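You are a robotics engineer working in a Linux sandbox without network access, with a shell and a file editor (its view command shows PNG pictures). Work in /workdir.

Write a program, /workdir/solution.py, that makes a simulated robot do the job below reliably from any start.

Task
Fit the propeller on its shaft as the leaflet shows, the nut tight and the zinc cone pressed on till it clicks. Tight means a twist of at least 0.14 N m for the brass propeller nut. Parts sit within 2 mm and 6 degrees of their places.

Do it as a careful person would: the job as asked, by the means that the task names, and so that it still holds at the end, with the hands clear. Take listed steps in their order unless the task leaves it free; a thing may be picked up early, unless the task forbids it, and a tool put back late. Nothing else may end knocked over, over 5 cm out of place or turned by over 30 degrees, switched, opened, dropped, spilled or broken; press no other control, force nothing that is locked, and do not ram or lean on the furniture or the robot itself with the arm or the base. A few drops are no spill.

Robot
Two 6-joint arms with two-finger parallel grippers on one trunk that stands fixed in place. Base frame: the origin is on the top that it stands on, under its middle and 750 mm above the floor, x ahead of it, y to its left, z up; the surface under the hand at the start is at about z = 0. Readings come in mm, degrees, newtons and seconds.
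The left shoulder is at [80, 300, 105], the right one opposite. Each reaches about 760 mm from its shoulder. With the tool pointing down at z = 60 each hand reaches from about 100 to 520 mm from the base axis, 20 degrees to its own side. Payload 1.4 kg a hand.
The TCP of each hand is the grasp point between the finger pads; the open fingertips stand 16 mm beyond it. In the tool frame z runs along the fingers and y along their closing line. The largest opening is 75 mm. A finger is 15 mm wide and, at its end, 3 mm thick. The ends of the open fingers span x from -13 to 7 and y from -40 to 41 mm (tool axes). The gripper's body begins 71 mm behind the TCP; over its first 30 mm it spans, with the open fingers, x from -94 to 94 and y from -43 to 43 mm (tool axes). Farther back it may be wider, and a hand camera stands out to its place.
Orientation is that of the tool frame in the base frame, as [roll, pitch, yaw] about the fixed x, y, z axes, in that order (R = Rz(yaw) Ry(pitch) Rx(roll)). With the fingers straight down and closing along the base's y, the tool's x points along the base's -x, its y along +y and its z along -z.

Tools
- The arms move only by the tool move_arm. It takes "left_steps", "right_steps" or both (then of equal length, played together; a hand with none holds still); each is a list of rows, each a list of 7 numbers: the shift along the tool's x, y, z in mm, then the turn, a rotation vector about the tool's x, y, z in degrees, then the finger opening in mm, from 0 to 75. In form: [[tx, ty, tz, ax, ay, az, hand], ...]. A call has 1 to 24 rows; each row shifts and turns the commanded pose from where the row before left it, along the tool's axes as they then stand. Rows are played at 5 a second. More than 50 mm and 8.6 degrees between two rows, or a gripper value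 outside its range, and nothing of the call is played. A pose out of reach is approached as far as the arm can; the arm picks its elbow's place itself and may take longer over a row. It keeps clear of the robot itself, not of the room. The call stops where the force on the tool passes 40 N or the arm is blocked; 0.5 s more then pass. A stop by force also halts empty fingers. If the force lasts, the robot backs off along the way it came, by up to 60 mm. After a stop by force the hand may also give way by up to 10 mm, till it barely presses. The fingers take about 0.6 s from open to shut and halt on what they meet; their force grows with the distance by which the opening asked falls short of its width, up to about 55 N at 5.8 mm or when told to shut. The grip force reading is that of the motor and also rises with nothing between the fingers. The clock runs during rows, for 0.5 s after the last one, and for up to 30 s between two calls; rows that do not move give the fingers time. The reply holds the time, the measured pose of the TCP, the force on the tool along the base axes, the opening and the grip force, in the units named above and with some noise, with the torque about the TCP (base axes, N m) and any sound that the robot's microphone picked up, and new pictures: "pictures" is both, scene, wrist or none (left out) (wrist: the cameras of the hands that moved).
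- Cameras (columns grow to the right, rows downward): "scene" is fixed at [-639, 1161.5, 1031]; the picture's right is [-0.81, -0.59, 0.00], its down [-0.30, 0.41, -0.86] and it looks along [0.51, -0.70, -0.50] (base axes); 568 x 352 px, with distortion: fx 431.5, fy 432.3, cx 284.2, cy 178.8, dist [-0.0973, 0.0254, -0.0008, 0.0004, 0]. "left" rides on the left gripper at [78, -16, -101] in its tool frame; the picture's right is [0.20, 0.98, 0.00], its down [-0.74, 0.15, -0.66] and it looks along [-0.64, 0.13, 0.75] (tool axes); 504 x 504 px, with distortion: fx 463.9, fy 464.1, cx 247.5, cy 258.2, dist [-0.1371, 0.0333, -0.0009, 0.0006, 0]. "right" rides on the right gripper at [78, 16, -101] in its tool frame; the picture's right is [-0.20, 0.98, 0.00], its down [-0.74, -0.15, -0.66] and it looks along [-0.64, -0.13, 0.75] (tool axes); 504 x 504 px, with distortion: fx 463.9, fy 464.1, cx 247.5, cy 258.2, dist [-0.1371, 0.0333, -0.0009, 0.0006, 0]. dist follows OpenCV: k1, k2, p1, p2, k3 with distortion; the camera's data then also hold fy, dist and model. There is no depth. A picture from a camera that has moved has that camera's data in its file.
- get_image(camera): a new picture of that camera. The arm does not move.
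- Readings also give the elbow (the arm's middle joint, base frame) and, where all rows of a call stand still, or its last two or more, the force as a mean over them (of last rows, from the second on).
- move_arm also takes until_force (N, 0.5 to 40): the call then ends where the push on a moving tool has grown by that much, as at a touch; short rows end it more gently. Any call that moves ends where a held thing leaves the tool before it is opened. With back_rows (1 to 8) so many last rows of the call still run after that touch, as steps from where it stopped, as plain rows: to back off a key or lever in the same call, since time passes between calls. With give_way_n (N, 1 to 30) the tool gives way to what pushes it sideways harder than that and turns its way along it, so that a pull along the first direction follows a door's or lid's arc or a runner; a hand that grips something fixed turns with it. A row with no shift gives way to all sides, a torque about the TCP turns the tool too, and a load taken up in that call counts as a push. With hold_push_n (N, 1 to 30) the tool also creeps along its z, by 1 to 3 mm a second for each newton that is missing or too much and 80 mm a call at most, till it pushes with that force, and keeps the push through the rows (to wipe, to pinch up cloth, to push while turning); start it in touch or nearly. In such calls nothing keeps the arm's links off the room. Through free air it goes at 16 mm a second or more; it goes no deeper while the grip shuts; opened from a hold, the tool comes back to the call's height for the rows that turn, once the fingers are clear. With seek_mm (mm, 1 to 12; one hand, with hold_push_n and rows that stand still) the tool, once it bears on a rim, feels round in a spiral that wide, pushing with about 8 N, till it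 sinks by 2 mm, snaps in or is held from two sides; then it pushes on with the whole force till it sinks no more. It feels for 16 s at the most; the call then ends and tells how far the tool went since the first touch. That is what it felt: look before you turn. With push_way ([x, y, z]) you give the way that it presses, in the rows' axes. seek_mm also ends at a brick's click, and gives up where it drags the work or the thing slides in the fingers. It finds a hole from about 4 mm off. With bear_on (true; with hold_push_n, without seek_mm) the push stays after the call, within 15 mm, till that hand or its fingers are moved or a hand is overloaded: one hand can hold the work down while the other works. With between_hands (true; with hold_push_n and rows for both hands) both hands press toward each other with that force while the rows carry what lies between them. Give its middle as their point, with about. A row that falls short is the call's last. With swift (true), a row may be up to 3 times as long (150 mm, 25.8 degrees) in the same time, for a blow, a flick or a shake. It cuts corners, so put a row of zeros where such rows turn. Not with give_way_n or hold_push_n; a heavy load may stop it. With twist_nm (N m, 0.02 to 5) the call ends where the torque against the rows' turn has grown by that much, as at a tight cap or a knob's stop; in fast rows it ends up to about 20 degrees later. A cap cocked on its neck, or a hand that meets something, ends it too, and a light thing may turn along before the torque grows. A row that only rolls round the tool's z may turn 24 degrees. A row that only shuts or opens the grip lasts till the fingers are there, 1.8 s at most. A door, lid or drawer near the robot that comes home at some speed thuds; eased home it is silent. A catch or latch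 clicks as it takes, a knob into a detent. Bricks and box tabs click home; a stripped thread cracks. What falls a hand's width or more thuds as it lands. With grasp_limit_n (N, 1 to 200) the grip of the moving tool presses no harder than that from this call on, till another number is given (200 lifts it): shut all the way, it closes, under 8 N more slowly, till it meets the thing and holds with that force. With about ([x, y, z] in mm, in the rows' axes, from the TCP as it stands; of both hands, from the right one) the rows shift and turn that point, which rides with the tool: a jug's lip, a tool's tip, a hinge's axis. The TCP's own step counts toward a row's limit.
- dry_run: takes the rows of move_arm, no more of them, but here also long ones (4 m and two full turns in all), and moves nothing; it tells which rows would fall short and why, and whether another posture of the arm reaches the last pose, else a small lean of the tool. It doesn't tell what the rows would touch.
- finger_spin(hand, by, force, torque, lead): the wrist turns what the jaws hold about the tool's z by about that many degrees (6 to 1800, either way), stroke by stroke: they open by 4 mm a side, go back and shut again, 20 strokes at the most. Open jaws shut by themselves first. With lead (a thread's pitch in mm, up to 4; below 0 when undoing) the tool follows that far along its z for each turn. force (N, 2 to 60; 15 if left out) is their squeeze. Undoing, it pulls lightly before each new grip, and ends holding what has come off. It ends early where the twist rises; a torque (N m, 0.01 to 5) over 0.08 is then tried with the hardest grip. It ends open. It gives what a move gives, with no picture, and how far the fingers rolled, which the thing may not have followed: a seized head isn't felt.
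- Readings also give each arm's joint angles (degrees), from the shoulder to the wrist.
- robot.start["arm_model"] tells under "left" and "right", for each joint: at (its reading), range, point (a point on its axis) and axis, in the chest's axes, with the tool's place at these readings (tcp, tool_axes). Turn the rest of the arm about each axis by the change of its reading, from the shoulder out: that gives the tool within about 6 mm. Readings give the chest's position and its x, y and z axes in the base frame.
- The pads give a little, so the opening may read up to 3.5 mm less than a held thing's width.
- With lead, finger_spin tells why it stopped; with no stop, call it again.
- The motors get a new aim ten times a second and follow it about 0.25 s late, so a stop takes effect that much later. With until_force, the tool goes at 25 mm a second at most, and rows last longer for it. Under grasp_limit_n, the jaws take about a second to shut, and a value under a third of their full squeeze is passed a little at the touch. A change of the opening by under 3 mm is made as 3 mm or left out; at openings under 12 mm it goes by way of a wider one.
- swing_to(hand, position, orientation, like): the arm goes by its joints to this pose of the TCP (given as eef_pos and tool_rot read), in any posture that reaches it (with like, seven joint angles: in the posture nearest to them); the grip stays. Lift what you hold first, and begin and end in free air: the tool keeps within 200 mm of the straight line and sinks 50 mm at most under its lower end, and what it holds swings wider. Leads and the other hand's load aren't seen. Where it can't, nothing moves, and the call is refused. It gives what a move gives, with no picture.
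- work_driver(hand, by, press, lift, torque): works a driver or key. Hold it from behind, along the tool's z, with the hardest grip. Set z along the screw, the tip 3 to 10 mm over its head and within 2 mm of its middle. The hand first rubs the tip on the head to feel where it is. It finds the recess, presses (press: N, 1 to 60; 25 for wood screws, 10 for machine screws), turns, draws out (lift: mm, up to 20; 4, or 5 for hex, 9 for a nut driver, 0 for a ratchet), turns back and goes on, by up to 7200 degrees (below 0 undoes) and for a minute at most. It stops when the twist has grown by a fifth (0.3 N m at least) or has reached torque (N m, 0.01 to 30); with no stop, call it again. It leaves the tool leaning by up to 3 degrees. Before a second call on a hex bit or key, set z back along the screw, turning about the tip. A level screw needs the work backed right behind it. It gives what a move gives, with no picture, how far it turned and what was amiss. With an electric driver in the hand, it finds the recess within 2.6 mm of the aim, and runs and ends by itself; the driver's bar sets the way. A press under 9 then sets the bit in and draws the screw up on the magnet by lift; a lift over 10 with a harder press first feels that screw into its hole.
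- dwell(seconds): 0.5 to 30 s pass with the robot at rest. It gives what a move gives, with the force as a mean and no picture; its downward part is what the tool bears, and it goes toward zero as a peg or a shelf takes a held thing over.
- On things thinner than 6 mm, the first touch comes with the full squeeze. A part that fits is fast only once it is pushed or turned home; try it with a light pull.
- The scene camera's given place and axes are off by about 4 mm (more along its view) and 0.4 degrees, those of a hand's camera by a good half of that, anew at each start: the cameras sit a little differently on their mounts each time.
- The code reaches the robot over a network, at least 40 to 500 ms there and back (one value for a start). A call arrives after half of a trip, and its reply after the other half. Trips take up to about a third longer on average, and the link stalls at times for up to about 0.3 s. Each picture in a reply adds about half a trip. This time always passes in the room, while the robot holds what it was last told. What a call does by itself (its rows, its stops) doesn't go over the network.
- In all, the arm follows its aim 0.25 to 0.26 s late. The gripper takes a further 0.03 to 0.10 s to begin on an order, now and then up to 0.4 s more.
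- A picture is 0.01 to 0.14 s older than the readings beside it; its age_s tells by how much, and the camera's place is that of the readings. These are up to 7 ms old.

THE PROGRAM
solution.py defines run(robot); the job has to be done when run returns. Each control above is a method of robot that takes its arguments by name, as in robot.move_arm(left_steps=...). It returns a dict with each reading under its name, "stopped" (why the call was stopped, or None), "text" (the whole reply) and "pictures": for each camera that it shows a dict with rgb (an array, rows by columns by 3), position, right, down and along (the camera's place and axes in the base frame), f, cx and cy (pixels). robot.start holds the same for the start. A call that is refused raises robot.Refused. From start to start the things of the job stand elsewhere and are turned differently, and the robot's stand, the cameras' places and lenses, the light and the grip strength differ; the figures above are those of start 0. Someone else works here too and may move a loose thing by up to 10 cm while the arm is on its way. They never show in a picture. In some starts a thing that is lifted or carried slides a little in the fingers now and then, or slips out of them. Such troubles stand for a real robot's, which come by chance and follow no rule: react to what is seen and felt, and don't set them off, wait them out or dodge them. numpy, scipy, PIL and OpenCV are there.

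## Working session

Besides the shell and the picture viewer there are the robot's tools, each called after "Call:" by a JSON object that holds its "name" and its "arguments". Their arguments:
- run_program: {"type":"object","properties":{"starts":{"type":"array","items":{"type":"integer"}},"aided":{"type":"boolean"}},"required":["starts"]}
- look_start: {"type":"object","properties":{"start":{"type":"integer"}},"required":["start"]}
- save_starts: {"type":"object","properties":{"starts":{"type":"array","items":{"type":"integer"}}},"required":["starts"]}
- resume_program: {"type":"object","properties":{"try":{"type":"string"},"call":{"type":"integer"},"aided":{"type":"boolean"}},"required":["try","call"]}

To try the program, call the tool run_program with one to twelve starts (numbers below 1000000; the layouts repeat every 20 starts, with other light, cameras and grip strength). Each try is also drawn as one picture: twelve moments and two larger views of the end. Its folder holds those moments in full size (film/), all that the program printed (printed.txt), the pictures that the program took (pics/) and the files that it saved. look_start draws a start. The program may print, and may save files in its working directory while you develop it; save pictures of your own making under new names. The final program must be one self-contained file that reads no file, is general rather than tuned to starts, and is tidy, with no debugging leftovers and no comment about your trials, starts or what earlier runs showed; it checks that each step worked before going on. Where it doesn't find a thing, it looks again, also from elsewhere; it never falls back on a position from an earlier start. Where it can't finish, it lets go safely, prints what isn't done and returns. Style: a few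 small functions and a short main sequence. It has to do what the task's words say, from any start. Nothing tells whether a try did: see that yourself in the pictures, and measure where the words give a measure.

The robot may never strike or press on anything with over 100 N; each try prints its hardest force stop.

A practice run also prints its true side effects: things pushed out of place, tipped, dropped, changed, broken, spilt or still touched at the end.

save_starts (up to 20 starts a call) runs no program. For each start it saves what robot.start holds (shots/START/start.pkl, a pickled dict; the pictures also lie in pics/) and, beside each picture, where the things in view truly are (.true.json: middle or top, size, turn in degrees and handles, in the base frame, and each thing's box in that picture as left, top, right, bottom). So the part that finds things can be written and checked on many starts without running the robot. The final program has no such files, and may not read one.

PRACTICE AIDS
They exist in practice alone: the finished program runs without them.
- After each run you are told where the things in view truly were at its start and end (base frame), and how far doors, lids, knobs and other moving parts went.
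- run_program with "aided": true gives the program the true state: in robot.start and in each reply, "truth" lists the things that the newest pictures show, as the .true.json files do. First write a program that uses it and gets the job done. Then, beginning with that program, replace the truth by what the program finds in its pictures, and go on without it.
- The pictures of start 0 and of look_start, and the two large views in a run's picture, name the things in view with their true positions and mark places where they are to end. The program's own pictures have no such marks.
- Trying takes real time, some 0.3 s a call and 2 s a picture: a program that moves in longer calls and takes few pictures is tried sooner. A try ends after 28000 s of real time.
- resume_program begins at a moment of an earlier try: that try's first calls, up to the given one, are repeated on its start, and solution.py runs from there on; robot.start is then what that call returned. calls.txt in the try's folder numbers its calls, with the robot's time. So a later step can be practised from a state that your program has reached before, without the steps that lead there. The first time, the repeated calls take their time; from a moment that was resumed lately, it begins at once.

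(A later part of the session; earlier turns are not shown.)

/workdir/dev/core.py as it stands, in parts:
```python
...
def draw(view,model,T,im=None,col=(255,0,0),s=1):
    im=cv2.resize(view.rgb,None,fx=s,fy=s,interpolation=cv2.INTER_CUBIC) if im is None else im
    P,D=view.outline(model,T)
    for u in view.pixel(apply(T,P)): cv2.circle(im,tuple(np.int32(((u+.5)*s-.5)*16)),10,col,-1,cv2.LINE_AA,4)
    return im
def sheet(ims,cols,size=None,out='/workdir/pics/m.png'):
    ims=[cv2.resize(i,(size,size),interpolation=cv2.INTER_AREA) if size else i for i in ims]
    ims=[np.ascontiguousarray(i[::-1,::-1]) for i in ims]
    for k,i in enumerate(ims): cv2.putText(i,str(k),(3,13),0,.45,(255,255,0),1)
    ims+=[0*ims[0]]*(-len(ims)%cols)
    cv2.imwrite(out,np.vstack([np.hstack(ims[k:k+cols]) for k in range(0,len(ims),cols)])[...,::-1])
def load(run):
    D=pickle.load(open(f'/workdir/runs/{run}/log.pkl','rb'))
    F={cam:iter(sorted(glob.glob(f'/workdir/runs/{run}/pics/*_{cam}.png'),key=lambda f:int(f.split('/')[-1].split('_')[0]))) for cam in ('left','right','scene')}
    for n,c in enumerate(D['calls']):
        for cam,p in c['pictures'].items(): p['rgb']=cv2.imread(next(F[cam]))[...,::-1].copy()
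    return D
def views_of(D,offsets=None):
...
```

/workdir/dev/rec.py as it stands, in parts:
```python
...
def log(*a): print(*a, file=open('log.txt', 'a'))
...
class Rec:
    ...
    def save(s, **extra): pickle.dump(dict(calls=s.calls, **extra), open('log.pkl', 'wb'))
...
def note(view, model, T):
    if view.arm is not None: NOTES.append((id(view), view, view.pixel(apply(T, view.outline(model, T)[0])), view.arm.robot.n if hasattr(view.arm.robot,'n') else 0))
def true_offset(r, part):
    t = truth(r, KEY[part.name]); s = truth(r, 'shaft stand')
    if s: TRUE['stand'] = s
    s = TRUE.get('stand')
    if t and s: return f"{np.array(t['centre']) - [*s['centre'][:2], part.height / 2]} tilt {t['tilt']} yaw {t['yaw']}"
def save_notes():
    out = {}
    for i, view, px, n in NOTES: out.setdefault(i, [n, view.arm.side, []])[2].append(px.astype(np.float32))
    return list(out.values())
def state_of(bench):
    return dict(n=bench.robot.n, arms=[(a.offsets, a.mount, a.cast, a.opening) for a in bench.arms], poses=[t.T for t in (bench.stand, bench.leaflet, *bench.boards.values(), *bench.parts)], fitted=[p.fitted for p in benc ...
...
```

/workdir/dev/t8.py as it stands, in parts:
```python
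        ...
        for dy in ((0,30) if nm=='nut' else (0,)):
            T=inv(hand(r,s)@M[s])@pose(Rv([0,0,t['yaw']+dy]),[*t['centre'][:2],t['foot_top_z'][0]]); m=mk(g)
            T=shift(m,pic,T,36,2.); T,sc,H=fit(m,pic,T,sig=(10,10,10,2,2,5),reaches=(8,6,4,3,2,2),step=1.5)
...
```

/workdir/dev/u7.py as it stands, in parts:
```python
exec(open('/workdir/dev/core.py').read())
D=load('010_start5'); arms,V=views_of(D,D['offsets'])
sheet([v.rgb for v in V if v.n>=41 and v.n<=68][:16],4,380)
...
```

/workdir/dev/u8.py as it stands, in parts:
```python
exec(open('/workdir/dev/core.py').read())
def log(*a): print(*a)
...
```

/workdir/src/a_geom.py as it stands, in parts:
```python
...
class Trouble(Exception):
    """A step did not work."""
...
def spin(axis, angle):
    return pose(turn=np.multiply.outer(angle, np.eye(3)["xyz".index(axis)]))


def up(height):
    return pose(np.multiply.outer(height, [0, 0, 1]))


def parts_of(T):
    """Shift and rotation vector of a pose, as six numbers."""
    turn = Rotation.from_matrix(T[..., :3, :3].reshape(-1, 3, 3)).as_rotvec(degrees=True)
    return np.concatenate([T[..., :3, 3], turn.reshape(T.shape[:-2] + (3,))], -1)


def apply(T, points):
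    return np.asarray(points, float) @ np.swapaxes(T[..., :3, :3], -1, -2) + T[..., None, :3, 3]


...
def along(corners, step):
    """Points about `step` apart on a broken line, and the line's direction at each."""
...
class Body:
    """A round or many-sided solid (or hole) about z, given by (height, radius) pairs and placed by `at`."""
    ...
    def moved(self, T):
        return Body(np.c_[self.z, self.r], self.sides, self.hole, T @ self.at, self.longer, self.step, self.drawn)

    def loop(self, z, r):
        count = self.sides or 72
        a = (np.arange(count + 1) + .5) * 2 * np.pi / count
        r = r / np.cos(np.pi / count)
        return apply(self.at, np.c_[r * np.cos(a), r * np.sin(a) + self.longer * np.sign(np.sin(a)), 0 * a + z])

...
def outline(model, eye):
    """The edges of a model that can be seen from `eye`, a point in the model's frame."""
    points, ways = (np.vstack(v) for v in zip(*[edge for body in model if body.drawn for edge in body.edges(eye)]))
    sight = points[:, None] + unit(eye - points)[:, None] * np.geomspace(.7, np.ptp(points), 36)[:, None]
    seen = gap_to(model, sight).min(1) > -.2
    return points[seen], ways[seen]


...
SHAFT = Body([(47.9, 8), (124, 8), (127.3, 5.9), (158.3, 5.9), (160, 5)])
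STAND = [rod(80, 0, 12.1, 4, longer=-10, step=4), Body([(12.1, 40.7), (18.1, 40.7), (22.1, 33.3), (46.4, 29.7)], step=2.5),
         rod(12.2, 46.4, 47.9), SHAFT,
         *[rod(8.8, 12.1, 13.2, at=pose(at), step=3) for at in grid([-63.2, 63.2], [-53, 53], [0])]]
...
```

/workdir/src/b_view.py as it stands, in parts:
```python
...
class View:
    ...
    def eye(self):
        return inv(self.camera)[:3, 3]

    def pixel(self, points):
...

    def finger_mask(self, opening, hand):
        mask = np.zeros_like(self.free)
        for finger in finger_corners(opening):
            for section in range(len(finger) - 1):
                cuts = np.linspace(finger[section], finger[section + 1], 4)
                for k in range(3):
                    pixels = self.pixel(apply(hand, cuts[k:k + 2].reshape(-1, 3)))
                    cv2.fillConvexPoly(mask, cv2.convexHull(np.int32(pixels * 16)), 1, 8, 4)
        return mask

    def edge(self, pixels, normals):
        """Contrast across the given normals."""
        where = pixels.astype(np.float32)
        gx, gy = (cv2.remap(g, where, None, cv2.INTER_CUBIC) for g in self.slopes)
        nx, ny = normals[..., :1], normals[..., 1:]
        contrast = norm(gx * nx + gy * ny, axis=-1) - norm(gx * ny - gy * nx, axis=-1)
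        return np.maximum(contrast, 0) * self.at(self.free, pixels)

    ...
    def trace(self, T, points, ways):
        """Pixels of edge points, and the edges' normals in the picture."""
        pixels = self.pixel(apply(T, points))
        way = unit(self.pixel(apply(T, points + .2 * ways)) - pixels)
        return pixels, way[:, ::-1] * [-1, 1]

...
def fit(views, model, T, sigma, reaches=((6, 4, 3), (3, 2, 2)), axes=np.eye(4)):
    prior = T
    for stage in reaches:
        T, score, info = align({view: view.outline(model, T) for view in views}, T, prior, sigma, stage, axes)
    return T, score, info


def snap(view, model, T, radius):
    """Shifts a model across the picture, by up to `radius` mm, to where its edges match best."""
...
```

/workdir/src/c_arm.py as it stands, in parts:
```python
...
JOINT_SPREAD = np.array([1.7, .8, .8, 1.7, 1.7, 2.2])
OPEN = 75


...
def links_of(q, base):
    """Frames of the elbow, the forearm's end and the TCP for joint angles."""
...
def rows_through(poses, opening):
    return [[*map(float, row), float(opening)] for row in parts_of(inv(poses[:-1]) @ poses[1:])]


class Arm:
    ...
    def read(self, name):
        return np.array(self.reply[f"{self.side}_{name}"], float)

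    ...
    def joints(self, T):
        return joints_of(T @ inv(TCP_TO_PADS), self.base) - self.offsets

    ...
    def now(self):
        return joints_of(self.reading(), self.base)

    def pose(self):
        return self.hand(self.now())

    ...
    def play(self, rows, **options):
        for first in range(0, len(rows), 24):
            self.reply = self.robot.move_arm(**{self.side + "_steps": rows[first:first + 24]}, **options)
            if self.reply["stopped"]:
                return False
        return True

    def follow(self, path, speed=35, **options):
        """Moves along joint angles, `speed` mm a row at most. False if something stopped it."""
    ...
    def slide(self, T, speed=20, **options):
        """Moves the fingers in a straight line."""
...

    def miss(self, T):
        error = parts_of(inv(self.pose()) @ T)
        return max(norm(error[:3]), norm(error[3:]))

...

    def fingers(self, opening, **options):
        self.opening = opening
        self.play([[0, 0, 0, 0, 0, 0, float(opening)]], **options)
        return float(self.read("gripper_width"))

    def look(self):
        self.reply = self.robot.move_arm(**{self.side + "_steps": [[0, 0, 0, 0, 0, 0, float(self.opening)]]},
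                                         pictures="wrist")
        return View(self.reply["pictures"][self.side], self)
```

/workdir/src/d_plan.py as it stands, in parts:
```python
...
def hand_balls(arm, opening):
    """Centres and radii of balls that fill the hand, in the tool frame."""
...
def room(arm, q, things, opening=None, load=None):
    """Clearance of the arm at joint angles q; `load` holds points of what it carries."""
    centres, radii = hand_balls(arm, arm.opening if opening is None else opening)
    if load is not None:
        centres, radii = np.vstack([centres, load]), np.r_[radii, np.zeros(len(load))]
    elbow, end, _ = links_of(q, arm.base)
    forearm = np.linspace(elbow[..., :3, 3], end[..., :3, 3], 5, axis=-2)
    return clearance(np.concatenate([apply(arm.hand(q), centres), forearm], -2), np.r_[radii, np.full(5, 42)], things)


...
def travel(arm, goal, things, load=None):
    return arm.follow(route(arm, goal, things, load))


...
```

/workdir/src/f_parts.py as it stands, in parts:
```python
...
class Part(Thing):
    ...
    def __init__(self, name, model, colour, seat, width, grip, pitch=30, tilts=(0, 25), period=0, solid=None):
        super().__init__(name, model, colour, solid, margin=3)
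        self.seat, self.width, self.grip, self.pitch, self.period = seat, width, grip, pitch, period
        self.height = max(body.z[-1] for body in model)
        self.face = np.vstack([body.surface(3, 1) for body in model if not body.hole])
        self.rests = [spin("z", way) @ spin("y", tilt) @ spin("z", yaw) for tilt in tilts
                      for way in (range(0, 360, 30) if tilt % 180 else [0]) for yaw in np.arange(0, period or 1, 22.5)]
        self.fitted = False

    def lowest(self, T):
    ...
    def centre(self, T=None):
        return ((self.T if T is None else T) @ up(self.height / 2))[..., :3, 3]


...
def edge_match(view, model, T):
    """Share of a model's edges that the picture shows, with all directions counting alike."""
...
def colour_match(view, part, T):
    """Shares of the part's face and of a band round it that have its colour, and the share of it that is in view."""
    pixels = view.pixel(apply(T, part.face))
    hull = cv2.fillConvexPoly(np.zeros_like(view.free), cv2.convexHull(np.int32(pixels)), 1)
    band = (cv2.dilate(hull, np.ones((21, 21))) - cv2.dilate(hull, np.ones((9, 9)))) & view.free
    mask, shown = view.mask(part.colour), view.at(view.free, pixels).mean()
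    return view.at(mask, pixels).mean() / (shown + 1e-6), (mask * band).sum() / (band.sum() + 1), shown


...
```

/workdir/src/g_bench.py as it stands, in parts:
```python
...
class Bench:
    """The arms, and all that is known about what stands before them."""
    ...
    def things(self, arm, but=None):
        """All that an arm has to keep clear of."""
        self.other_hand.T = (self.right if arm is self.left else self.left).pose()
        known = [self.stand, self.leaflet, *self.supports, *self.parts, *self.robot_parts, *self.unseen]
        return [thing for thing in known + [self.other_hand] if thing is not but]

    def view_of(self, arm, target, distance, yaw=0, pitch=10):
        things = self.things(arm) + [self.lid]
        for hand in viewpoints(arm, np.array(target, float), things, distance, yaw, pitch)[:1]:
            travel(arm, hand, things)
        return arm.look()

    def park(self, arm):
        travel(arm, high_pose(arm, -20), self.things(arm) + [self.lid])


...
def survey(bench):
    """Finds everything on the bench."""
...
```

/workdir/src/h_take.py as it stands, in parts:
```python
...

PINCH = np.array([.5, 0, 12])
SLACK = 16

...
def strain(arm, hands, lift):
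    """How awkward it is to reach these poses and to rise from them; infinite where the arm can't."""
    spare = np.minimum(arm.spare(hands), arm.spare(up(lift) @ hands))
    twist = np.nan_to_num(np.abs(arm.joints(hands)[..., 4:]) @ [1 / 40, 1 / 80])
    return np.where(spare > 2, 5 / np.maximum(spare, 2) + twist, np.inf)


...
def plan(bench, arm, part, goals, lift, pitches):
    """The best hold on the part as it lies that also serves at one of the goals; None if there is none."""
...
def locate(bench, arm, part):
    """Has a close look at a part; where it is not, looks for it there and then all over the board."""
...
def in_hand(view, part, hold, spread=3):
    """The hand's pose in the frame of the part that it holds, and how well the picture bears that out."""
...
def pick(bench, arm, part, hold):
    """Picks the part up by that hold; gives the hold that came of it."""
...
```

```bash
cd /workdir && cat > dev/see.py <<'E'
# usage: see.py run calls(comma) [size] [crop x0,y0,x1,y1 in the turned picture] [raw]
exec(open('/workdir/dev/core.py').read())
run=sys.argv[1]; D=load(run); ims=[]
notes={}
for n,side,px in D.get('notes',[]): notes.setdefault((n,side),[]).extend(px)
size=int(sys.argv[3]) if len(sys.argv)>3 else 380
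crop=list(map(int,sys.argv[4].split(','))) if len(sys.argv)>4 else [0,60,504,504]
s=size/(crop[2]-crop[0])
for n in map(int,sys.argv[2].split(',')):
    while n<len(D['calls']) and not D['calls'][n]['pictures']: n+=1
    if n>=len(D['calls']): continue
    for cam,p in D['calls'][n]['pictures'].items():
        if cam=='scene': continue
        im=p['rgb'][::-1,::-1][crop[1]:crop[3],crop[0]:crop[2]]
        im=np.ascontiguousarray(cv2.resize(im,None,fx=s,fy=s,interpolation=cv2.INTER_CUBIC if s>1 else cv2.INTER_AREA))
        if 'raw' not in sys.argv:
          for k,px in enumerate(notes.get((n,cam),[])):
            for u in (503-px)-crop[:2]: cv2.circle(im,tuple(np.int32(((u+.5)*s-.5)*16)),8,[(255,0,0),(0,255,0),(255,0,255)][k%3],-1,cv2.LINE_AA,4)
        cv2.putText(im,f'{n}{cam[0]}',(3,13),0,.45,(255,255,0),1); ims.append(im)
cols=min(len(ims),1540//size); ims+=[0*ims[0]]*(-len(ims)%cols)
cv2.imwrite('/workdir/pics/m.png',np.vstack([np.hstack(ims[k:k+cols]) for k in range(0,len(ims),cols)])[...,::-1])
E
python3 dev/see.py 011_start2 49,55,61,76,82,104,110,114 380; sed -n '/#133 /,$p' runs/011_start2/log.txt | grep -v "pictures" | cut -c1-160 | sed 's/ -> / /; s/{} //' | tail -22
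```

```text
   shaft [-2.4 -1.9 -6.4] score 0.31 sd [3.8 1.2 3.4]
   aim error [-0.9 -1.1  8.7  0.5 -0.  -0.5] true [  0.   1. 166.] tilt 1 yaw -126.0
  #140 t256.1 r n2 d[ 5.7 -0.1  6.6 -0.5 -0.4 -0.3] w0 [203.8, -18.7, 178.7] F [0.6, 1.1, -0.1] M [-0.04, 0.05, 0.01] w 28.6 g 58.2   
   in hand spacer [-0.3  0.   0.2 -0.   0.4 -0.3] score 0.56
   shaft [-2.4 -2.7 -7.3] score 0.37 sd [2.3 0.8 2.4]
   aim error [-1.5 -0.6  0.7  0.9 -0.2 -0.3] true [  1.   0. 157.] tilt 1 yaw -125.0
  #142 t258.6 r n1 d[ 1.7  0.7 -0.3 -0.5 -0.9 -0.1] w0 [202.3, -19.3, 178.7] F [-0.5, 1.4, -0.1] M [-0.02, 0.01, -0.04] w 28.6 g 58.1   
   in hand spacer [ 0.   0.  -0.  -0.  -0.  -0.1] score 0.58
   shaft [-1.9 -2.7 -7.6] score 0.35 sd [2.4 0.8 2.4]
   aim error [-0.  -0.3  0.7 -0.  -0.2 -0.3] true [ -1.  -1. 157.] tilt 1 yaw -125.0
Traceback (most recent call last):
  File "solution.py", line 1136, in run
    fit_part(bench, part); states.append(state_of(bench))
    ~~~~~~~~^^^^^^^^^^^^^
  File "solution.py", line 1072, in fit_part
    lower(bench, arm, part, hold, seat)
    ~~~~~^^^^^^^^^^^^^^^^^^^^^^^^^^^^^^
  File "solution.py", line 1053, in lower
    depth = heights[np.cumprod(free) > 0][-1]
            ~~~~~~~~~~~~~~~~~~~~~~~~~~~~~^^^^
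IndexError: index -1 is out of bounds for axis 0 with size 0
```

View /workdir/pics/m.png

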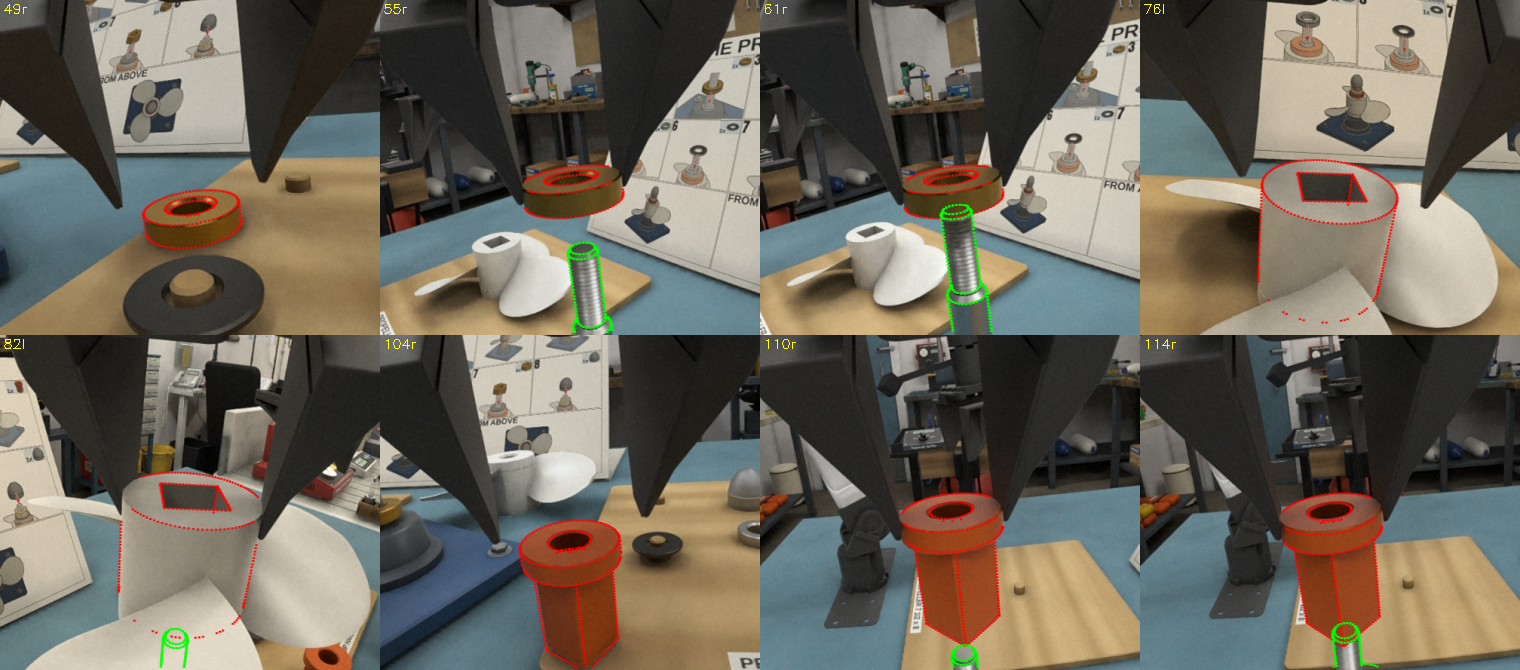

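```bash
cd /workdir && python3 - <<'E'
p='src/b_view.py'; s=open(p).read()
s=s.replace('''    def finger_mask(self''','''    def hull(self, points):
        return cv2.fillConvexPoly(np.zeros_like(self.free), cv2.convexHull(np.int32(self.pixel(points))), 1)

    def hide(self, points):
        """Leaves out what lies behind these points."""
        self.free &= 1 - cv2.dilate(self.hull(points), np.ones((5, 5)))

    def finger_mask(self''')
open(p,'w').write(s)
p='src/f_parts.py'; s=open(p).read()
s=s.replace('''    pixels = view.pixel(apply(T, part.face))
    hull = cv2.fillConvexPoly(np.zeros_like(view.free), cv2.convexHull(np.int32(pixels)), 1)
''','''    pixels, hull = view.pixel(apply(T, part.face)), view.hull(apply(T, part.face))
''')
open(p,'w').write(s)
p='src/d_plan.py'; s=open(p).read()
s=s.replace("hand_balls(arm, arm.opening if opening is None else opening)","hand_balls(arm, opening or max(arm.opening, arm.read(\"gripper_width\")))")
open(p,'w').write(s)
E
cat > src/i_fit.py <<'E'


# ---------------------------------------------------------------- putting a part on the shaft

TIP = SHAFT.z[-1]
HOVER = TIP + 14


def seats(bench, part):
    """The poses in which a part may sit on the shaft."""
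    yaws = np.arange(0, 360, 10.)
    if part.name == "sleeve":
        yaws = parts_of(inv(bench.stand.T) @ bench.parts[1].T)[5] + np.arange(0, 360, 90)
    return bench.stand.T @ up(part.seat) @ spin("z", yaws)


def see_shaft(bench, view):
    """How far from its known place the shaft appears in a view, as a shift."""
    top = bench.stand.T @ up(TIP - 15)
    placed = [(thing.T, thing.model) for thing in (bench.stand, *(part for part in bench.parts if part.fitted))]
    model = [body.moved(inv(top) @ T) for T, bodies in placed for body in bodies if body is not SHAFT]
    model.append(SHAFT.moved(up(15 - TIP)))
    guess, _ = snap(view, model, top, 6)
    T, score, info = fit([view], model, guess, (2, 2, 2, .3, .3, .3), ((4, 3), (3, 2, 2)))
    log('   shaft', T[:3, 3] - top[:3, 3], 'score %.2f' % score, 'sd', np.sqrt(np.diag(inv(info)))[:3] * 10)  #DEV
    note(view, model, T)  #DEV
    return pose((T[:3, 3] - top[:3, 3]) * (score > .25))


def aim(bench, arm, part, hold):
    """Brings the part to over the shaft's tip; gives the hold and the pose of the seat as seen from there."""
    lift, goals = up(HOVER - part.seat), seats(bench, part)
    goal = goals[strain(arm, goals @ hold, lift[2, 3] + 5).argmin()]
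    travel(arm, up(5) @ lift @ goal @ hold, bench.things(arm, part) + [bench.lid], apply(inv(hold), part.skin))
    seat = goal
    for _ in range(2):
        arm.approach(lift @ seat @ hold)
        view = arm.look()
        hold, score = in_hand(view, part, hold)
        view.hide(apply(arm.pose() @ inv(hold), part.skin))
        seat = see_shaft(bench, view) @ goal
        log('   aim error', parts_of(inv(lift @ seat) @ arm.pose() @ inv(hold)), 'true', true_offset(arm.reply, part))  #DEV
    return hold, seat


def height_of(arm, hold, seat):
    return (arm.pose() @ inv(hold))[2, 3] - seat[2, 3]


def find_hole(arm, part, hold, seat):
    """Lowers the part over the shaft's tip; where it lands on the tip, tries round about."""
    on_tip = TIP - part.seat
    ring_of_tries = apply(spin("z", np.arange(0, 360, 60)), [[part.catch, 0, 0]])[:, 0]
    for shift in [np.zeros(3), *ring_of_tries]:
        tried = pose(shift) @ seat
        arm.approach(up(on_tip + 3) @ tried @ hold)
        log('   over', parts_of(inv(up(on_tip) @ tried) @ arm.pose() @ inv(hold)), 'true', true_offset(arm.reply, part))  #DEV
        arm.slide(up(on_tip - 10) @ tried @ hold, 3, until_force=7)
        log('   then', parts_of(inv(up(on_tip) @ tried) @ arm.pose() @ inv(hold)), 'true', true_offset(arm.reply, part))  #DEV
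        if height_of(arm, hold, seat) < on_tip - 6:
            return
    raise Trouble(f"the {part.name} did not go over the shaft")


def lower(bench, arm, part, hold, seat):
    heights = np.arange(height_of(arm, hold, seat), -3, -1.)
    free = room(arm, arm.joints(up(heights) @ seat @ hold), [bench.stand]) > -1
    depth = heights[max(np.cumprod(free).sum() - 1, 0)]
    log('   lower to', depth)  #DEV
    arm.slide(up(depth) @ seat @ hold, 5, until_force=10)
    log('   height', height_of(arm, hold, seat), 'true', true_offset(arm.reply, part))  #DEV


def let_go(bench, arm, part):
    arm.fingers(min(part.width + SLACK, OPEN))
    hand = arm.pose()
    arm.slide(up(max(TIP + 25 - hand[2, 3], 30)) @ hand)
    arm.opening = OPEN


def check_seated(bench, arm, part):
    view = bench.view_of(arm, part.centre(), 240, 0, 10)
    shift = see_shaft(bench, view)
    T = fit([view], part.model, shift @ part.T, (.7, .7, 5, 2, 2, 15))[0]
    note(view, part.model, T)  #DEV
    error = parts_of(inv(shift @ part.T) @ T)
    log('   seated', error, 'score %.2f' % edge_match(view, part.model, T), true_offset(arm.reply, part))  #DEV
    part.T = part.T @ spin("z", error[5])


def fit_part(bench, part):
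    arm = bench.left if part.name == "propeller" else bench.right
    locate(bench, arm, part)
    hold = plan(bench, arm, part, seats(bench, part), HOVER + 5 - part.seat, np.arange(20, 51, 5))
    hold = pick(bench, arm, part, hold)
    hold, seat = aim(bench, arm, part, hold)
    if part.name == 'nut': return hold, seat  #DEV
    find_hole(arm, part, hold, seat)
    lower(bench, arm, part, hold, seat)
    let_go(bench, arm, part)
    part.T, part.fitted = pose(bench.stand.T[:3, 3] - seat[:3, 3] + [0, 0, part.seat]) @ seat, True
    check_seated(bench, arm, part)
E
python3 - <<'E'
p='/workdir/src/c_arm.py'; s=open(p).read()
a=s.index('    def miss('); b=s.index('    def fingers(')
s=s[:a]+'''    def approach(self, T, within=.35):
        """Comes down to a pose exactly. Each try ends the same way, so that the joints' friction acts alike."""
        goal = self.joints(T)
        back = self.joints(up(4) @ T) - goal
        back += np.sign(back) * np.maximum([.3, 0, 0, .8, .8, .8] - np.abs(back), 0)
        for _ in range(4):
            self.follow([goal + back, goal + back, goal], 4)
            if norm(apply(self.pose(), [PINCH]) - apply(T, [PINCH])) < within:
                return

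'''+s[b:]
s=s.replace("OPEN = 75\n","OPEN, PINCH = 75, np.array([.5, 0, 12])\n")
s=s.replace('''            self.follow([goal + back, goal + back, goal], 4)
''','''            self.slide(T) if norm(self.pose()[:3, 3] - T[:3, 3]) > 20 else None
            path = np.array([self.now(), goal + back, goal + back, goal + back / 2, goal])
            self.play(rows_through(links_of(path, self.base)[2], self.opening))
''')
open(p,'w').write(s)
p='/workdir/src/h_take.py'; s=open(p).read()
s=s.replace("PINCH = np.array([.5, 0, 12])\n","")
open(p,'w').write(s)
p='/workdir/src/f_parts.py'; s=open(p).read()
s=s.replace("        self.fitted = False\n","        self.catch = 2.5 if seat > 125 else 5\n        self.fitted = False\n")
open(p,'w').write(s)
E
cat > dev/x_a.py <<'E'
def run(robot):
    robot = Rec(robot); states = []
    try:
        bench = Bench(robot); survey(bench); states.append(state_of(bench))
        for part in bench.parts[:6]:
            log('==', part.name)
            if part.name == 'propeller': bench.park(bench.right)
            if part.name == 'sleeve': bench.park(bench.left)
            extra = fit_part(bench, part); states.append(dict(state_of(bench), extra=extra))
    except Exception:
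        import traceback; log(traceback.format_exc())
    finally:
        robot.save(states=states, notes=save_notes())
E
./build.sh dev/rec.py dev/x_a.py
cat > dev/lg.sh <<'E'
#!/bin/bash
# usage: lg.sh run from [calls]
if [ -n "$3" ]; then sed -n "/$2/,\$p" /workdir/runs/$1/log.txt | grep -v "'pictures'" | sed 's/ -> / /; s/{} //; s/  */ /g; s/stopped in row/STOP/; s/ (.* hand): the force on the tool/ F/' | cut -c1-${4:-170}
else sed -n "/$2/,\$p" /workdir/runs/$1/log.txt | grep -v '^  #[^|]*g [0-9.]*  *$' | sed 's/  */ /g; s/ d\[.*stopped in row/ STOP/; s/ (.* hand): the force on the tool/ F/' | cut -c1-150; fi
E
chmod +x dev/lg.sh
```

```text
1166 solution.py
```

Call:
{"name": "run_program", "arguments": {"starts": [2], "aided": true}}

```text
start 2: the program ran to its end; ended at 378 s after 205 calls; force stops 0; side effects: prop lock nut is still touched; picture: runs/012_start2/film.png
truly, at the start (base frame, mm): propeller shaft stand middle [203.0, -18.0, 80.0], turned -112.0 degrees; brass thrust washer middle [284.0, -173.0, 14.0], turned 11.0 degrees; white propeller middle [270.0, 219.0, 37.0], turned -90.0 degrees; orange drive sleeve middle [150.0, -169.0, 36.0], turned 59.0 degrees; steel spacer middle [254.0, -271.0, 13.0], turned 158.0 degrees; dark lock washer middle [232.0, -202.0, 18.0], turned -90.0 degrees; brass propeller nut middle [283.0, -353.0, 15.0], turned -128.0 degrees; zinc nose cone middle [319.0, -278.0, 25.0], turned -48.0 degrees; hardware board middle [262.0, -272.0, 11.0], turned -90.0 degrees; propeller board middle [266.0, 228.0, 11.0], turned -90.0 degrees; propeller leaflet middle [533.0, 62.0, 133.0], turned -92.0 degrees
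truly, at the end (base frame, mm): propeller shaft stand middle [203.0, -18.0, 80.0], turned -112.0 degrees; white propeller middle [192.0, -21.0, 87.0], turned -133.0 degrees; orange drive sleeve middle [202.0, -18.0, 98.0], turned 137.0 degrees; steel spacer middle [203.0, -18.0, 128.0], turned -129.0 degrees; dark lock washer middle [203.0, -18.0, 133.0], turned -34.0 degrees; brass propeller nut middle [283.0, -353.0, 15.0], turned -128.0 degrees; zinc nose cone middle [319.0, -278.0, 25.0], turned -48.0 degrees; hardware board middle [262.0, -272.0, 11.0], turned -90.0 degrees; propeller board middle [265.0, 228.0, 11.0], turned -90.0 degrees; propeller leaflet middle [533.0, 62.0, 133.0], turned -92.0 degrees
```

```bash
cd /workdir; dev/lg.sh 012_start2 '== thrust' | grep -v track
```

```text
== thrust washer
 plan thrust washer cost 1.3 pitch 40 q [ 24.8 -27.2 154. 13.2 -10.7 -13.1]
 at grasp, miss [-0.4 -0.7 -0.7]
 in hand thrust washer [-0.3 0.2 1.2 -0.2 0.9 0.1] score 0.62
 in hand thrust washer [-0.2 0.1 0. 0.2 0.1 0.3] score 0.55
 shaft [ 0.3 -0.9 -0.2] score 0.69 sd [4.5 1.4 2.6]
 aim error [ 0.2 0.9 -0.2 0.2 0.1 0. ] true [ 1. 3. 172.5] tilt 1 yaw 31.0
 in hand thrust washer [ 0.1 -0. -0.1 -0. 0.1 0.2] score 0.56
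 shaft [ 0.6 -1.2 -0.4] score 0.70 sd [4.5 1.4 2.7]
 aim error [-0.1 -0.1 0.3 -0.1 0.1 0.4] true [ 1. 1. 173.5] tilt 1 yaw 31.0
 over [ 0.5 -0.2 3.7 0.4 -0.1 -0.1] true [ 2. 1. 162.5] tilt 1 yaw 31.0
 then [-0.8 0.7 -9.5 0.1 0.1 0.1] true [ 1. 1. 149.5] tilt 1 yaw 31.0
 lower to -1.4413466566099657
 #70 t144.7 r n21 STOP 7 F changed by as much as was asked; the commanded pose now lies on the row's line, as far along as the tool got 
 height 77.65415160495724 true [ 1. 1. 124.5] tilt 1 yaw 31.0
 shaft [-0.7 0.1 1. ] score 0.62 sd [1.8 0.7 1.2]
 seated [-0.4 -0.2 0.3 2.1 -2.1 3.6] score 0.56 [ 0. -1. 50.5] tilt 0 yaw 42.0
== propeller
 plan propeller cost 0.9 pitch 30 q [-16.5 -25.7 139.4 38.7 2. 2.9]
 at grasp, miss [-0.3 0.2 0.4]
 in hand propeller [-0.5 0.5 1. 0.3 0.9 0.1] score 0.58
 in hand propeller [-0. -0. 0.1 -0. -0.1 -0.1] score 0.62
 shaft [0. 0. 0.] score 0.00 sd [20. 20. 20.]
 aim error [-0. 0. 0.3 0. -0.1 -0.2] true [-12. -4. 174.] tilt 0 yaw -133.0
 in hand propeller [-0. -0. 0. -0. -0. 0.1] score 0.63
 shaft [0. 0. 0.] score 0.00 sd [20. 20. 20.]
 aim error [-0. -0.4 0.6 -0.1 0.1 0.2] true [-12. -5. 174.] tilt 0 yaw -133.0
 over [ 0.2 0.1 3. 0. -0.1 0.2] true [-12. -4. 162.] tilt 0 yaw -133.0
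 then [ 1. -0.2 -9.5 -0.1 -0.2 0.2] true [-12. -5. 150.] tilt 0 yaw -133.0
 lower to -2.4024869241073645
 #101 t200.2 l n20 STOP 20 F changed by as much as was asked; the commanded pose now lies on the row's line, as far along as the tool got 
 height 2.163891973282709 true [-11. -3. 59.] tilt 1 yaw -133.0
 shaft [-0.1 0.2 1.2] score 0.44 sd [1.3 2. 2. ]
 seated [-0.3 0. -0.1 -0. 0.2 1.1] score 0.68 [-11. -2. 59.] tilt 0 yaw -133.0
== sleeve
 plan sleeve cost 3.4 pitch 35 q [ 73.6 -44.7 146. 56.7 26.9 48.8]
 at grasp, miss [-0. -1.1 0.4]
 in hand sleeve [ 4.9 -0.3 -1.6 -0.3 -1.3 -4.4] score 0.42
 in hand sleeve [ 1. 0.5 -0.2 0.4 -0.4 -5.9] score 0.49
 shaft [ 0.3 -1.6 -1.3] score 0.68 sd [ 9.9 5.3 10.4]
 aim error [ 0.8 3.3 1.4 0.6 -0. -5.6] true [ -2. 0. 175.5] tilt 2 yaw 131.0
 in hand sleeve [ 0.2 -0. -0. -0.2 -0.4 -0.6] score 0.48
 shaft [ 1.4 -2.1 -1.4] score 0.66 sd [ 9.5 6.3 10.8]
 aim error [-0.9 1.2 -0. 0.2 -0.1 -0.8] true [ -2. -2. 173.5] tilt 2 yaw 136.0
 over [ 0.2 0.2 3. 0.2 -0.1 0.1] true [ 0. -2. 162.5] tilt 2 yaw 137.0
 then [ -0.2 0.6 -10.1 0.2 -0.1 0.2] true [ 0. -2. 149.5] tilt 2 yaw 137.0
 lower to -2.999963028490299
 #131 t255.0 r n17 STOP 17 F changed by as much as was asked; the commanded pose now lies on the row's line, as far along as the tool got 
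 height 11.682749886716337 true [ 0. 0. 79.5] tilt 1 yaw 137.0
 shaft [0.7 0.2 0.4] score 0.39 sd [2.3 0.9 2.4]
 seated [-0.5 0.1 2.8 -0.1 -2.1 5.4] score 0.49 [ 0. 0. 71.5] tilt 0 yaw 137.0
== spacer
 plan spacer cost 1.5 pitch 30 q [ 13.3 -35.1 153. 33.5 10.3 19.5]
 at grasp, miss [-0.5 0.4 -0.5]
 in hand spacer [-1.2 -0.4 0.8 -0.2 0.8 -0.2] score 0.58
 in hand spacer [-0. -0. 0. -0.2 -0.1 -0.2] score 0.52
 shaft [ 0.1 -1. -0.1] score 0.43 sd [3.2 1.1 2.8]
 aim error [ 0.2 -0.9 0.2 0.2 0.1 0.1] true [ 1. 2. 173.] tilt 1 yaw -129.0
 in hand spacer [-0.2 0. 0.1 0. 0.3 -0.2] score 0.54
 shaft [ 0.1 -0.9 -0.6] score 0.43 sd [3.3 1. 2.8]
 aim error [ 0.6 0.9 1.3 0.2 -0.3 0. ] true [ 1. 1. 174.] tilt 1 yaw -129.0
 over [-0.5 0.7 3. -0.1 -0.3 -0.2] true [ 1. 1. 161.] tilt 1 yaw -129.0
 then [ 0.4 -0.4 -9.7 0. -0.2 0.1] true [ 2. 1. 148.] tilt 1 yaw -129.0
 lower to -2.625875614232882
 #162 t309.7 r n7 STOP 7 F changed by as much as was asked; the commanded pose now lies on the row's line, as far along as the tool got 
 height 4.655400457522461 true [ 0. -1. 124.] tilt 0 yaw -129.0
 shaft [0.7 0.6 0.3] score 0.38 sd [2.8 1. 2.9]
 seated [-0.2 0.3 1.3 -1.6 0.7 -8.2] score 0.55 [ 0. -1. 124.] tilt 0 yaw -129.0
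== lock washer
 plan lock washer cost 1.5 pitch 30 q [ 37. -33.5 151.1 36.2 15.1 29.3]
 at grasp, miss [-0.3 -0.4 0.3]
 in hand lock washer [ 2. 0.2 -0.4 0.8 -0. -0.1] score 0.61
 in hand lock washer [ 0.5 -0.1 -0.3 0.1 -0.1 -0. ] score 0.65
 shaft [-0.1 -1. 2.3] score 0.36 sd [3.1 1.2 3.1]
 aim error [ 1.3 0.3 -2.9 -0.1 -0.2 0.2] true [ 0. 1. 173.8] tilt 0 yaw -34.0
 in hand lock washer [ 0.3 -0. -0.1 -0. -0.1 -0. ] score 0.65
 shaft [ 0.4 -0.7 1.8] score 0.36 sd [3.1 1.2 3.1]
 aim error [ 0.2 0.3 1.1 0. -0.1 -0.1] true [ 0. 0. 176.8] tilt 1 yaw -34.0
 over [ 0.2 -0.1 3. 0.1 0. 0.2] true [ 0. 0. 164.8] tilt 1 yaw -34.0
 then [-0.3 0.6 -9.6 0. -0.1 0.2] true [ 0. 0. 151.8] tilt 1 yaw -34.0
 lower to -2.473584996340236
 #192 t357.9 r n5 STOP 5 F changed by as much as was asked; the commanded pose now lies on the row's line, as far along as the tool got 
 height 1.4131109223545764 true [ 0. 0. 131.8] tilt 0 yaw -34.0
 shaft [1.5 0. 0.3] score 0.37 sd [3.1 1. 3.3]
 seated [-0.2 -0.1 1.5 0.2 -3.7 3.3] score 0.47 [ 0. 0. 131.8] tilt 0 yaw -34.0
== nut
 plan nut cost 1.3 pitch 30 q [ -8.9 -24.7 147.7 29.4 12.5 23.7]
 at grasp, miss [-0.4 -0.3 -1.4]
Traceback (most recent call last):
 File "solution.py", line 1162, in run
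 extra = fit_part(bench, part); states.append(dict(state_of(bench), extra=extra))
 File "solution.py", line 1098, in fit_part
 hold = pick(bench, arm, part, hold)
 File "solution.py", line 1001, in pick
 raise Trouble(f"the {part.name} was not gripped")
<run_path>.Trouble: the nut was not gripped
```

```bash
cd /workdir && dev/lg.sh 012_start2 '== nut' 1 | head -16; grep '#70 ' runs/012_start2/log.txt; python3 dev/see.py 012_start2 74,136,167,197,200,203 500 100,130,400,430
```

```text
== nut
 #197 t366.6 r n12 d[ 87.3 -277.3 79.2 10.3 13.1 76.1] w75 [230.7, -326.7, 116.2] F [1.1, 0.1, -0.1] M [-0.02, 0.0, -0.04] w 74.8 g 0.1 
 track nut [ 274.1 -360.2 16.3] tilt 1 score 0.72
 track nut [ 274.1 -360.2 16.3] tilt 1 score 0.72
 plan nut cost 1.3 pitch 30 q [ -8.9 -24.7 147.7 29.4 12.5 23.7]
 #199 t370.1 r n6 d[-44.6 -6.2 45.4 7. -29.1 23.3] w75 [277.1, -351.6, 81.5] F [2.1, 0.1, 2.0] M [0.08, 0.01, 0.02] w 74.8 g 0.1 
 #200 t371.6 r n1 d[ 6.7 -1. 13.4 0.5 -0.4 -0.1] w41 [277.7, -352.3, 66.7] F [-0.2, 0.2, 0.8] M [0.07, 0.0, 0.01] w 40.7 g 0.0 
 track nut [ 275.4 -357.8 13.8] tilt 1 score 0.76
 #202 t374.1 r n2 d[13. 2.2 22.2 0.2 -0. 0.3] w41 [278.9, -350.9, 41.3] F [-0.6, -0.3, 0.8] M [0.01, 0.01, 0.01] w 40.7 g 0.1 
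 track nut [ 275.3 -357.3 13.8] tilt 1 score 0.80
 #204 t377.1 r n3 d[ 6. 1.2 9.9 -0.1 0.2 0. ] w41 {'until_force': 12} [279.3, -349.4, 30.4] F [-0.8, 0.1, 1.3] M [0.0, 0.05, 0.02] w 40.7 g 0.0 
 at grasp, miss [-0.4 -0.3 -1.4]
 #205 t378.3 r n1 d[0. 0. 0. 0. 0. 0.] w0 [279.3, -349.9, 29.6] F [0.5, -0.1, 0.8] M [0.0, -0.01, 0.01] w 27.7 g 57.4 
Traceback (most recent call last):
 File "solution.py", line 1162, in run
 extra = fit_part(bench, part); states.append(dict(state_of(bench), extra=extra))
```

View /workdir/pics/m.png

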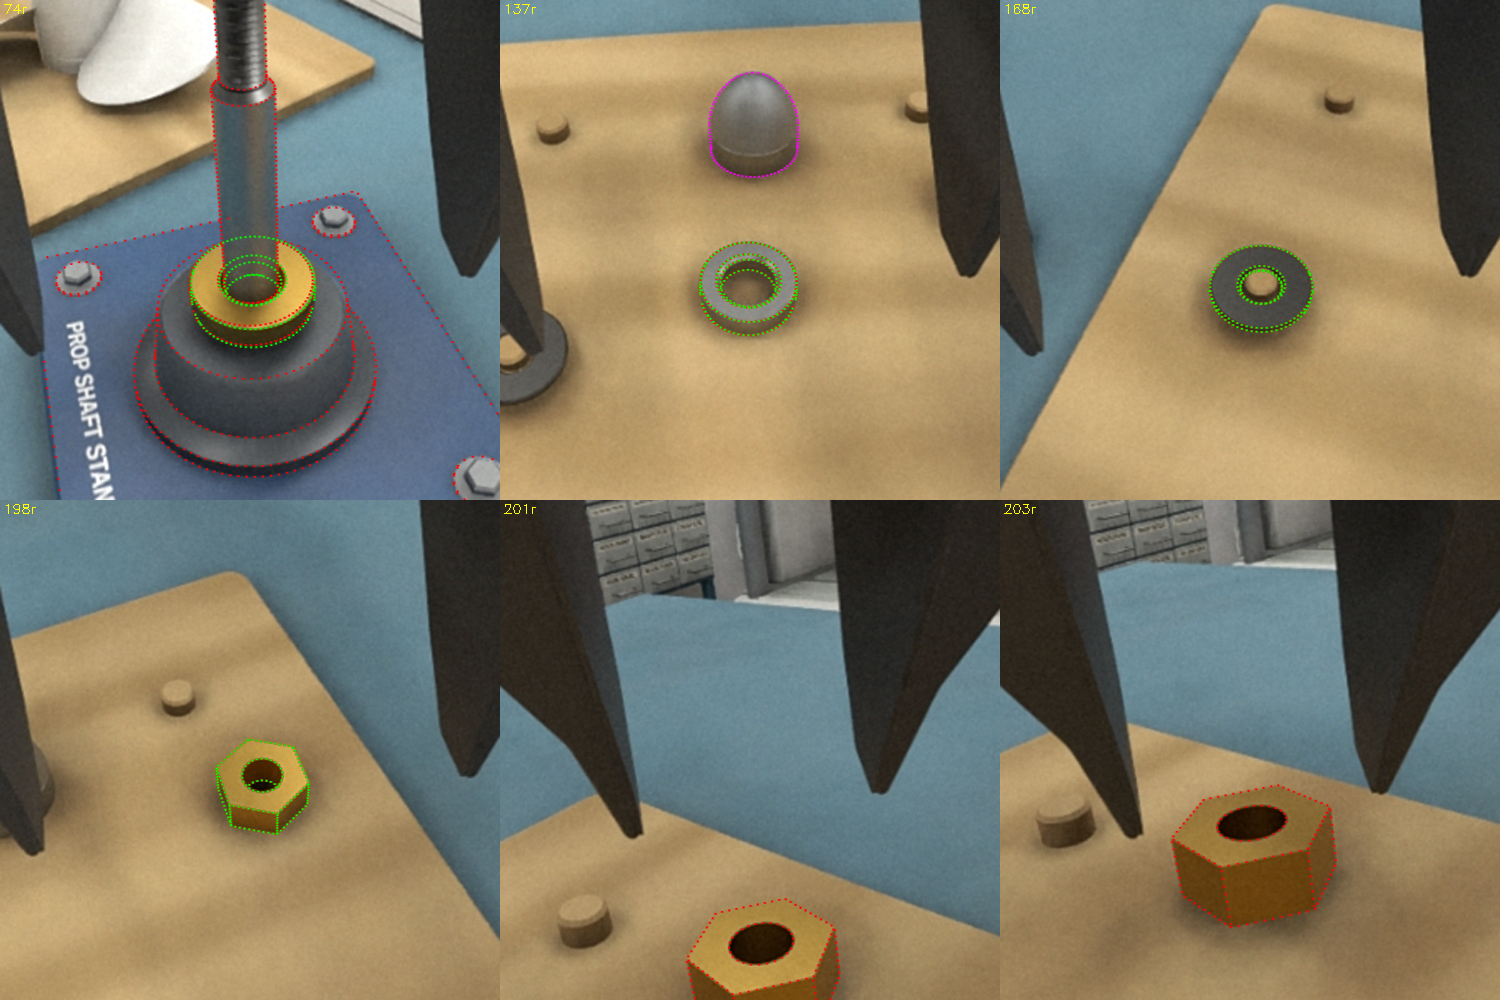

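```bash
cd /workdir && cat > dev/u9.py <<'E'
exec(open('/workdir/dev/core.py').read())
def log(*a): pass
def note(*a): pass
D=load('012_start2'); st=D['states'][0]
arms,V=views_of(D,{'left':st['arms'][0][0],'right':st['arms'][1][0]})
S=st['poses'][0]; ims=[]
for v in V:
    if v.n>42: break
    T,s,_=fit([v],STAND,S,(5,5,5,2,2,2))
    if s>.6:
        print(v.n,s,parts_of(inv(S)@T),norm(v.eye()-S[:3,3]))
        if norm(v.eye()-S[:3,3])<330 and len(ims)<4:
            c=v.pixel(apply(T,[[0,0,45]]))[0].astype(int); im=draw(v,STAND,T,s=4)
            raw=cv2.resize(v.rgb,None,fx=4,fy=4,interpolation=cv2.INTER_CUBIC)
            ims+=[raw[c[1]*4-250:c[1]*4+250,c[0]*4-250:c[0]*4+250],im[c[1]*4-250:c[1]*4+250,c[0]*4-250:c[0]*4+250]]
sheet(ims,4,380)
E
python3 dev/u9.py
```

```text
5 0.6537327405062678 [-0.88  0.23 -1.85  0.14 -0.2  -0.03] 370.76958395114247
7 0.6465754820492126 [ 0.07 -0.09  0.26  0.1  -0.02  0.06] 302.16668581260654
9 0.6496505541077949 [-0.07  0.35  0.83  0.14 -0.06 -0.01] 283.3997486599214
11 0.6195471178104289 [ 0.23 -0.28  0.42 -0.05  0.22  0.15] 283.5804871932044
13 0.6327757790563131 [-0.98 -2.01 -0.27  0.05 -0.12  0.18] 355.58432627561075
22 0.6532696413027477 [ 0.17  0.88 -1.16 -0.03  0.32  0.09] 344.07313994475186
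24 0.6569089669991738 [ 0.5   0.04  0.52  0.24 -0.01 -0.11] 304.3990705601772
26 0.6252125106319562 [-0.41 -0.04  0.16  0.27  0.11 -0.1 ] 284.7123857042267
28 0.6346564700452896 [-0.08  0.76  1.33  0.17 -0.07  0.1 ] 284.2111121893146
30 0.6308341441309075 [ 2.74 -1.1  -0.26  0.23  0.03 -0.23] 355.9846636243207
```

View /workdir/pics/m.png

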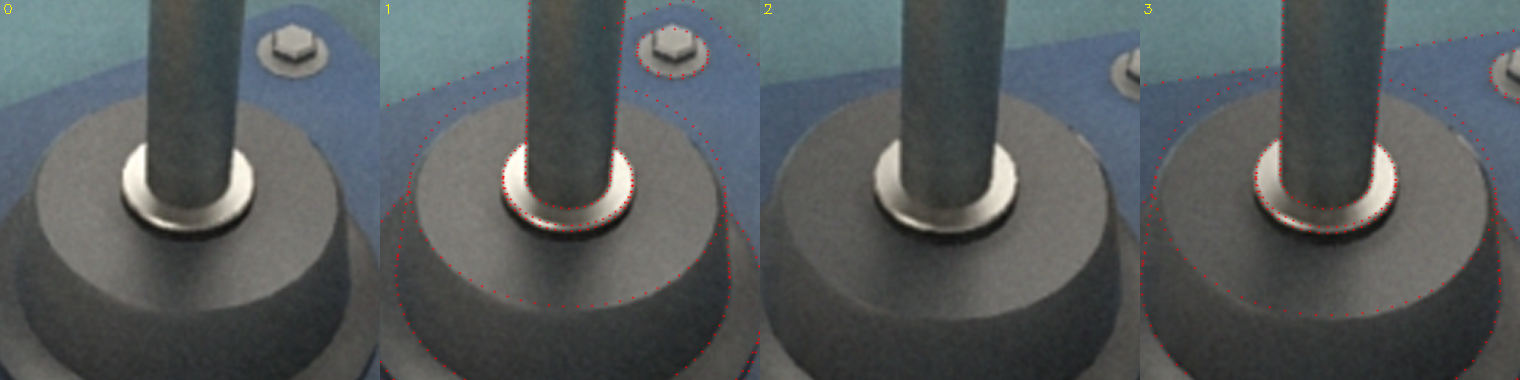

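```bash
cd /workdir && cat > dev/u10.py <<'E'
exec(open('/workdir/dev/core.py').read())
def log(*a): pass
def note(*a): pass
D=load('012_start2'); st=D['states'][0]
last={}
for c in D['calls']:
    for t in c.get('truth',[]): last[t['name']]=t
for k,t in last.items(): print(k,t['centre'],t['foot_top_z'],t['size'])
VS=[]
for run in ('012_start2','010_start5','010_start12','010_start14'):
    D=load(run)
    off=D['offsets'] if 'offsets' in D else {'left':D['states'][0]['arms'][0][0],'right':D['states'][0]['arms'][1][0]}
    S=D['poses']['stand0'] if 'poses' in D else D['states'][0]['poses'][0]
    arms,V=views_of(D,off)
    for v in V:
        if v.n>34: break
        T,s,_=fit([v],STAND,S,(5,5,5,2,2,2))
        if s>.58: VS.append([v,T])
print(len(VS))
def best_ring(zs,rs,z0,r0):
    # grid search of a circle's height and radius on its visible part
    M=np.zeros((len(zs),len(rs)))
    for v,T in VS:
        e=apply(inv(T),[v.eye()])[0]
        P,W=along(Body([(0,1),(1,1)]).loop(z0,r0),r0/14)
        Q=outline(STAND,e)[0]; k=np.array([norm(Q-p,axis=1).min()<2 for p in P]); P,W=P[k],W[k]
        for i,z in enumerate(zs):
            for j,r in enumerate(rs):
                px,nm=v.trace(T,np.c_[P[:,:2]*r/r0,0*P[:,0]+z],W)
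                if len(px): g=v.edge(px[:,None],nm[:,None]); M[i,j]+=(g/(g+6)).sum()
    i,j=np.unravel_index(M.argmax(),M.shape); return round(zs[i],2),round(rs[j],2),round(M.max()/M.mean(),2)
for z0,r0 in ((46.4,29.7),(47.9,12.2),(47.9,8),(18.1,40.7),(22.1,33.3),(12.1,40.7),(124,8),(127.3,5.9),(160,5),(158.3,5.9)):
    print(z0,r0,best_ring(z0+np.arange(-3.5,2.6,.25),r0+np.arange(-1.4,1.5,.2),z0,r0))
E
python3 dev/u10.py
```

```text
propeller shaft stand [203.0, -18.0, 80.0] [0.0, 160.0] [160.0, 140.0, 160.0]
brass thrust washer [203.0, -19.0, 55.0] [50.0, 59.0] [38.0, 38.0, 9.0]
white propeller [192.0, -21.0, 87.0] [59.0, 115.0] [170.0, 175.0, 56.0]
orange drive sleeve [202.0, -18.0, 98.0] [71.0, 124.0] [40.0, 40.0, 53.0]
steel spacer [203.0, -18.0, 128.0] [124.0, 132.0] [30.0, 30.0, 8.0]
dark lock washer [203.0, -18.0, 133.0] [132.0, 135.0] [32.0, 32.0, 2.0]
brass propeller nut [283.0, -353.0, 15.0] [9.0, 21.0] [29.0, 25.0, 12.0]
zinc nose cone [319.0, -278.0, 25.0] [9.0, 41.0] [32.0, 32.0, 32.0]
hardware board [262.0, -272.0, 11.0] [0.0, 22.0] [240.0, 260.0, 22.0]
propeller board [265.0, 228.0, 11.0] [0.0, 21.0] [240.0, 260.0, 21.0]
propeller leaflet [533.0, 62.0, 133.0] [0.0, 265.0] [420.0, 193.0, 265.0]
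used spark plug [174.0, -695.0, 45.0] [4.0, 85.0] [24.0, 21.0, 81.0]
spark plug block [174.0, -695.0, 15.0] [0.0, 30.0] [108.0, 36.0, 30.0]
43
46.4 29.7 (np.float64(43.4), np.float64(28.5), np.float64(1.85))
47.9 12.2 (np.float64(47.15), np.float64(12.6), np.float64(1.54))
47.9 8 (np.float64(47.65), np.float64(8.0), np.float64(1.48))
18.1 40.7 (np.float64(18.1), np.float64(40.5), np.float64(1.37))
22.1 33.3 (np.float64(21.85), np.float64(33.3), np.float64(1.55))
12.1 40.7 (np.float64(12.35), np.float64(40.9), np.float64(1.31))
124 8 (np.float64(124.0), np.float64(8.0), np.float64(2.23))
127.3 5.9 (np.float64(126.05), np.float64(6.3), np.float64(2.0))
160 5 (np.float64(160.0), np.float64(4.8), np.float64(2.16))
158.3 5.9 (np.float64(160.05), np.float64(4.7), np.float64(2.17))
```

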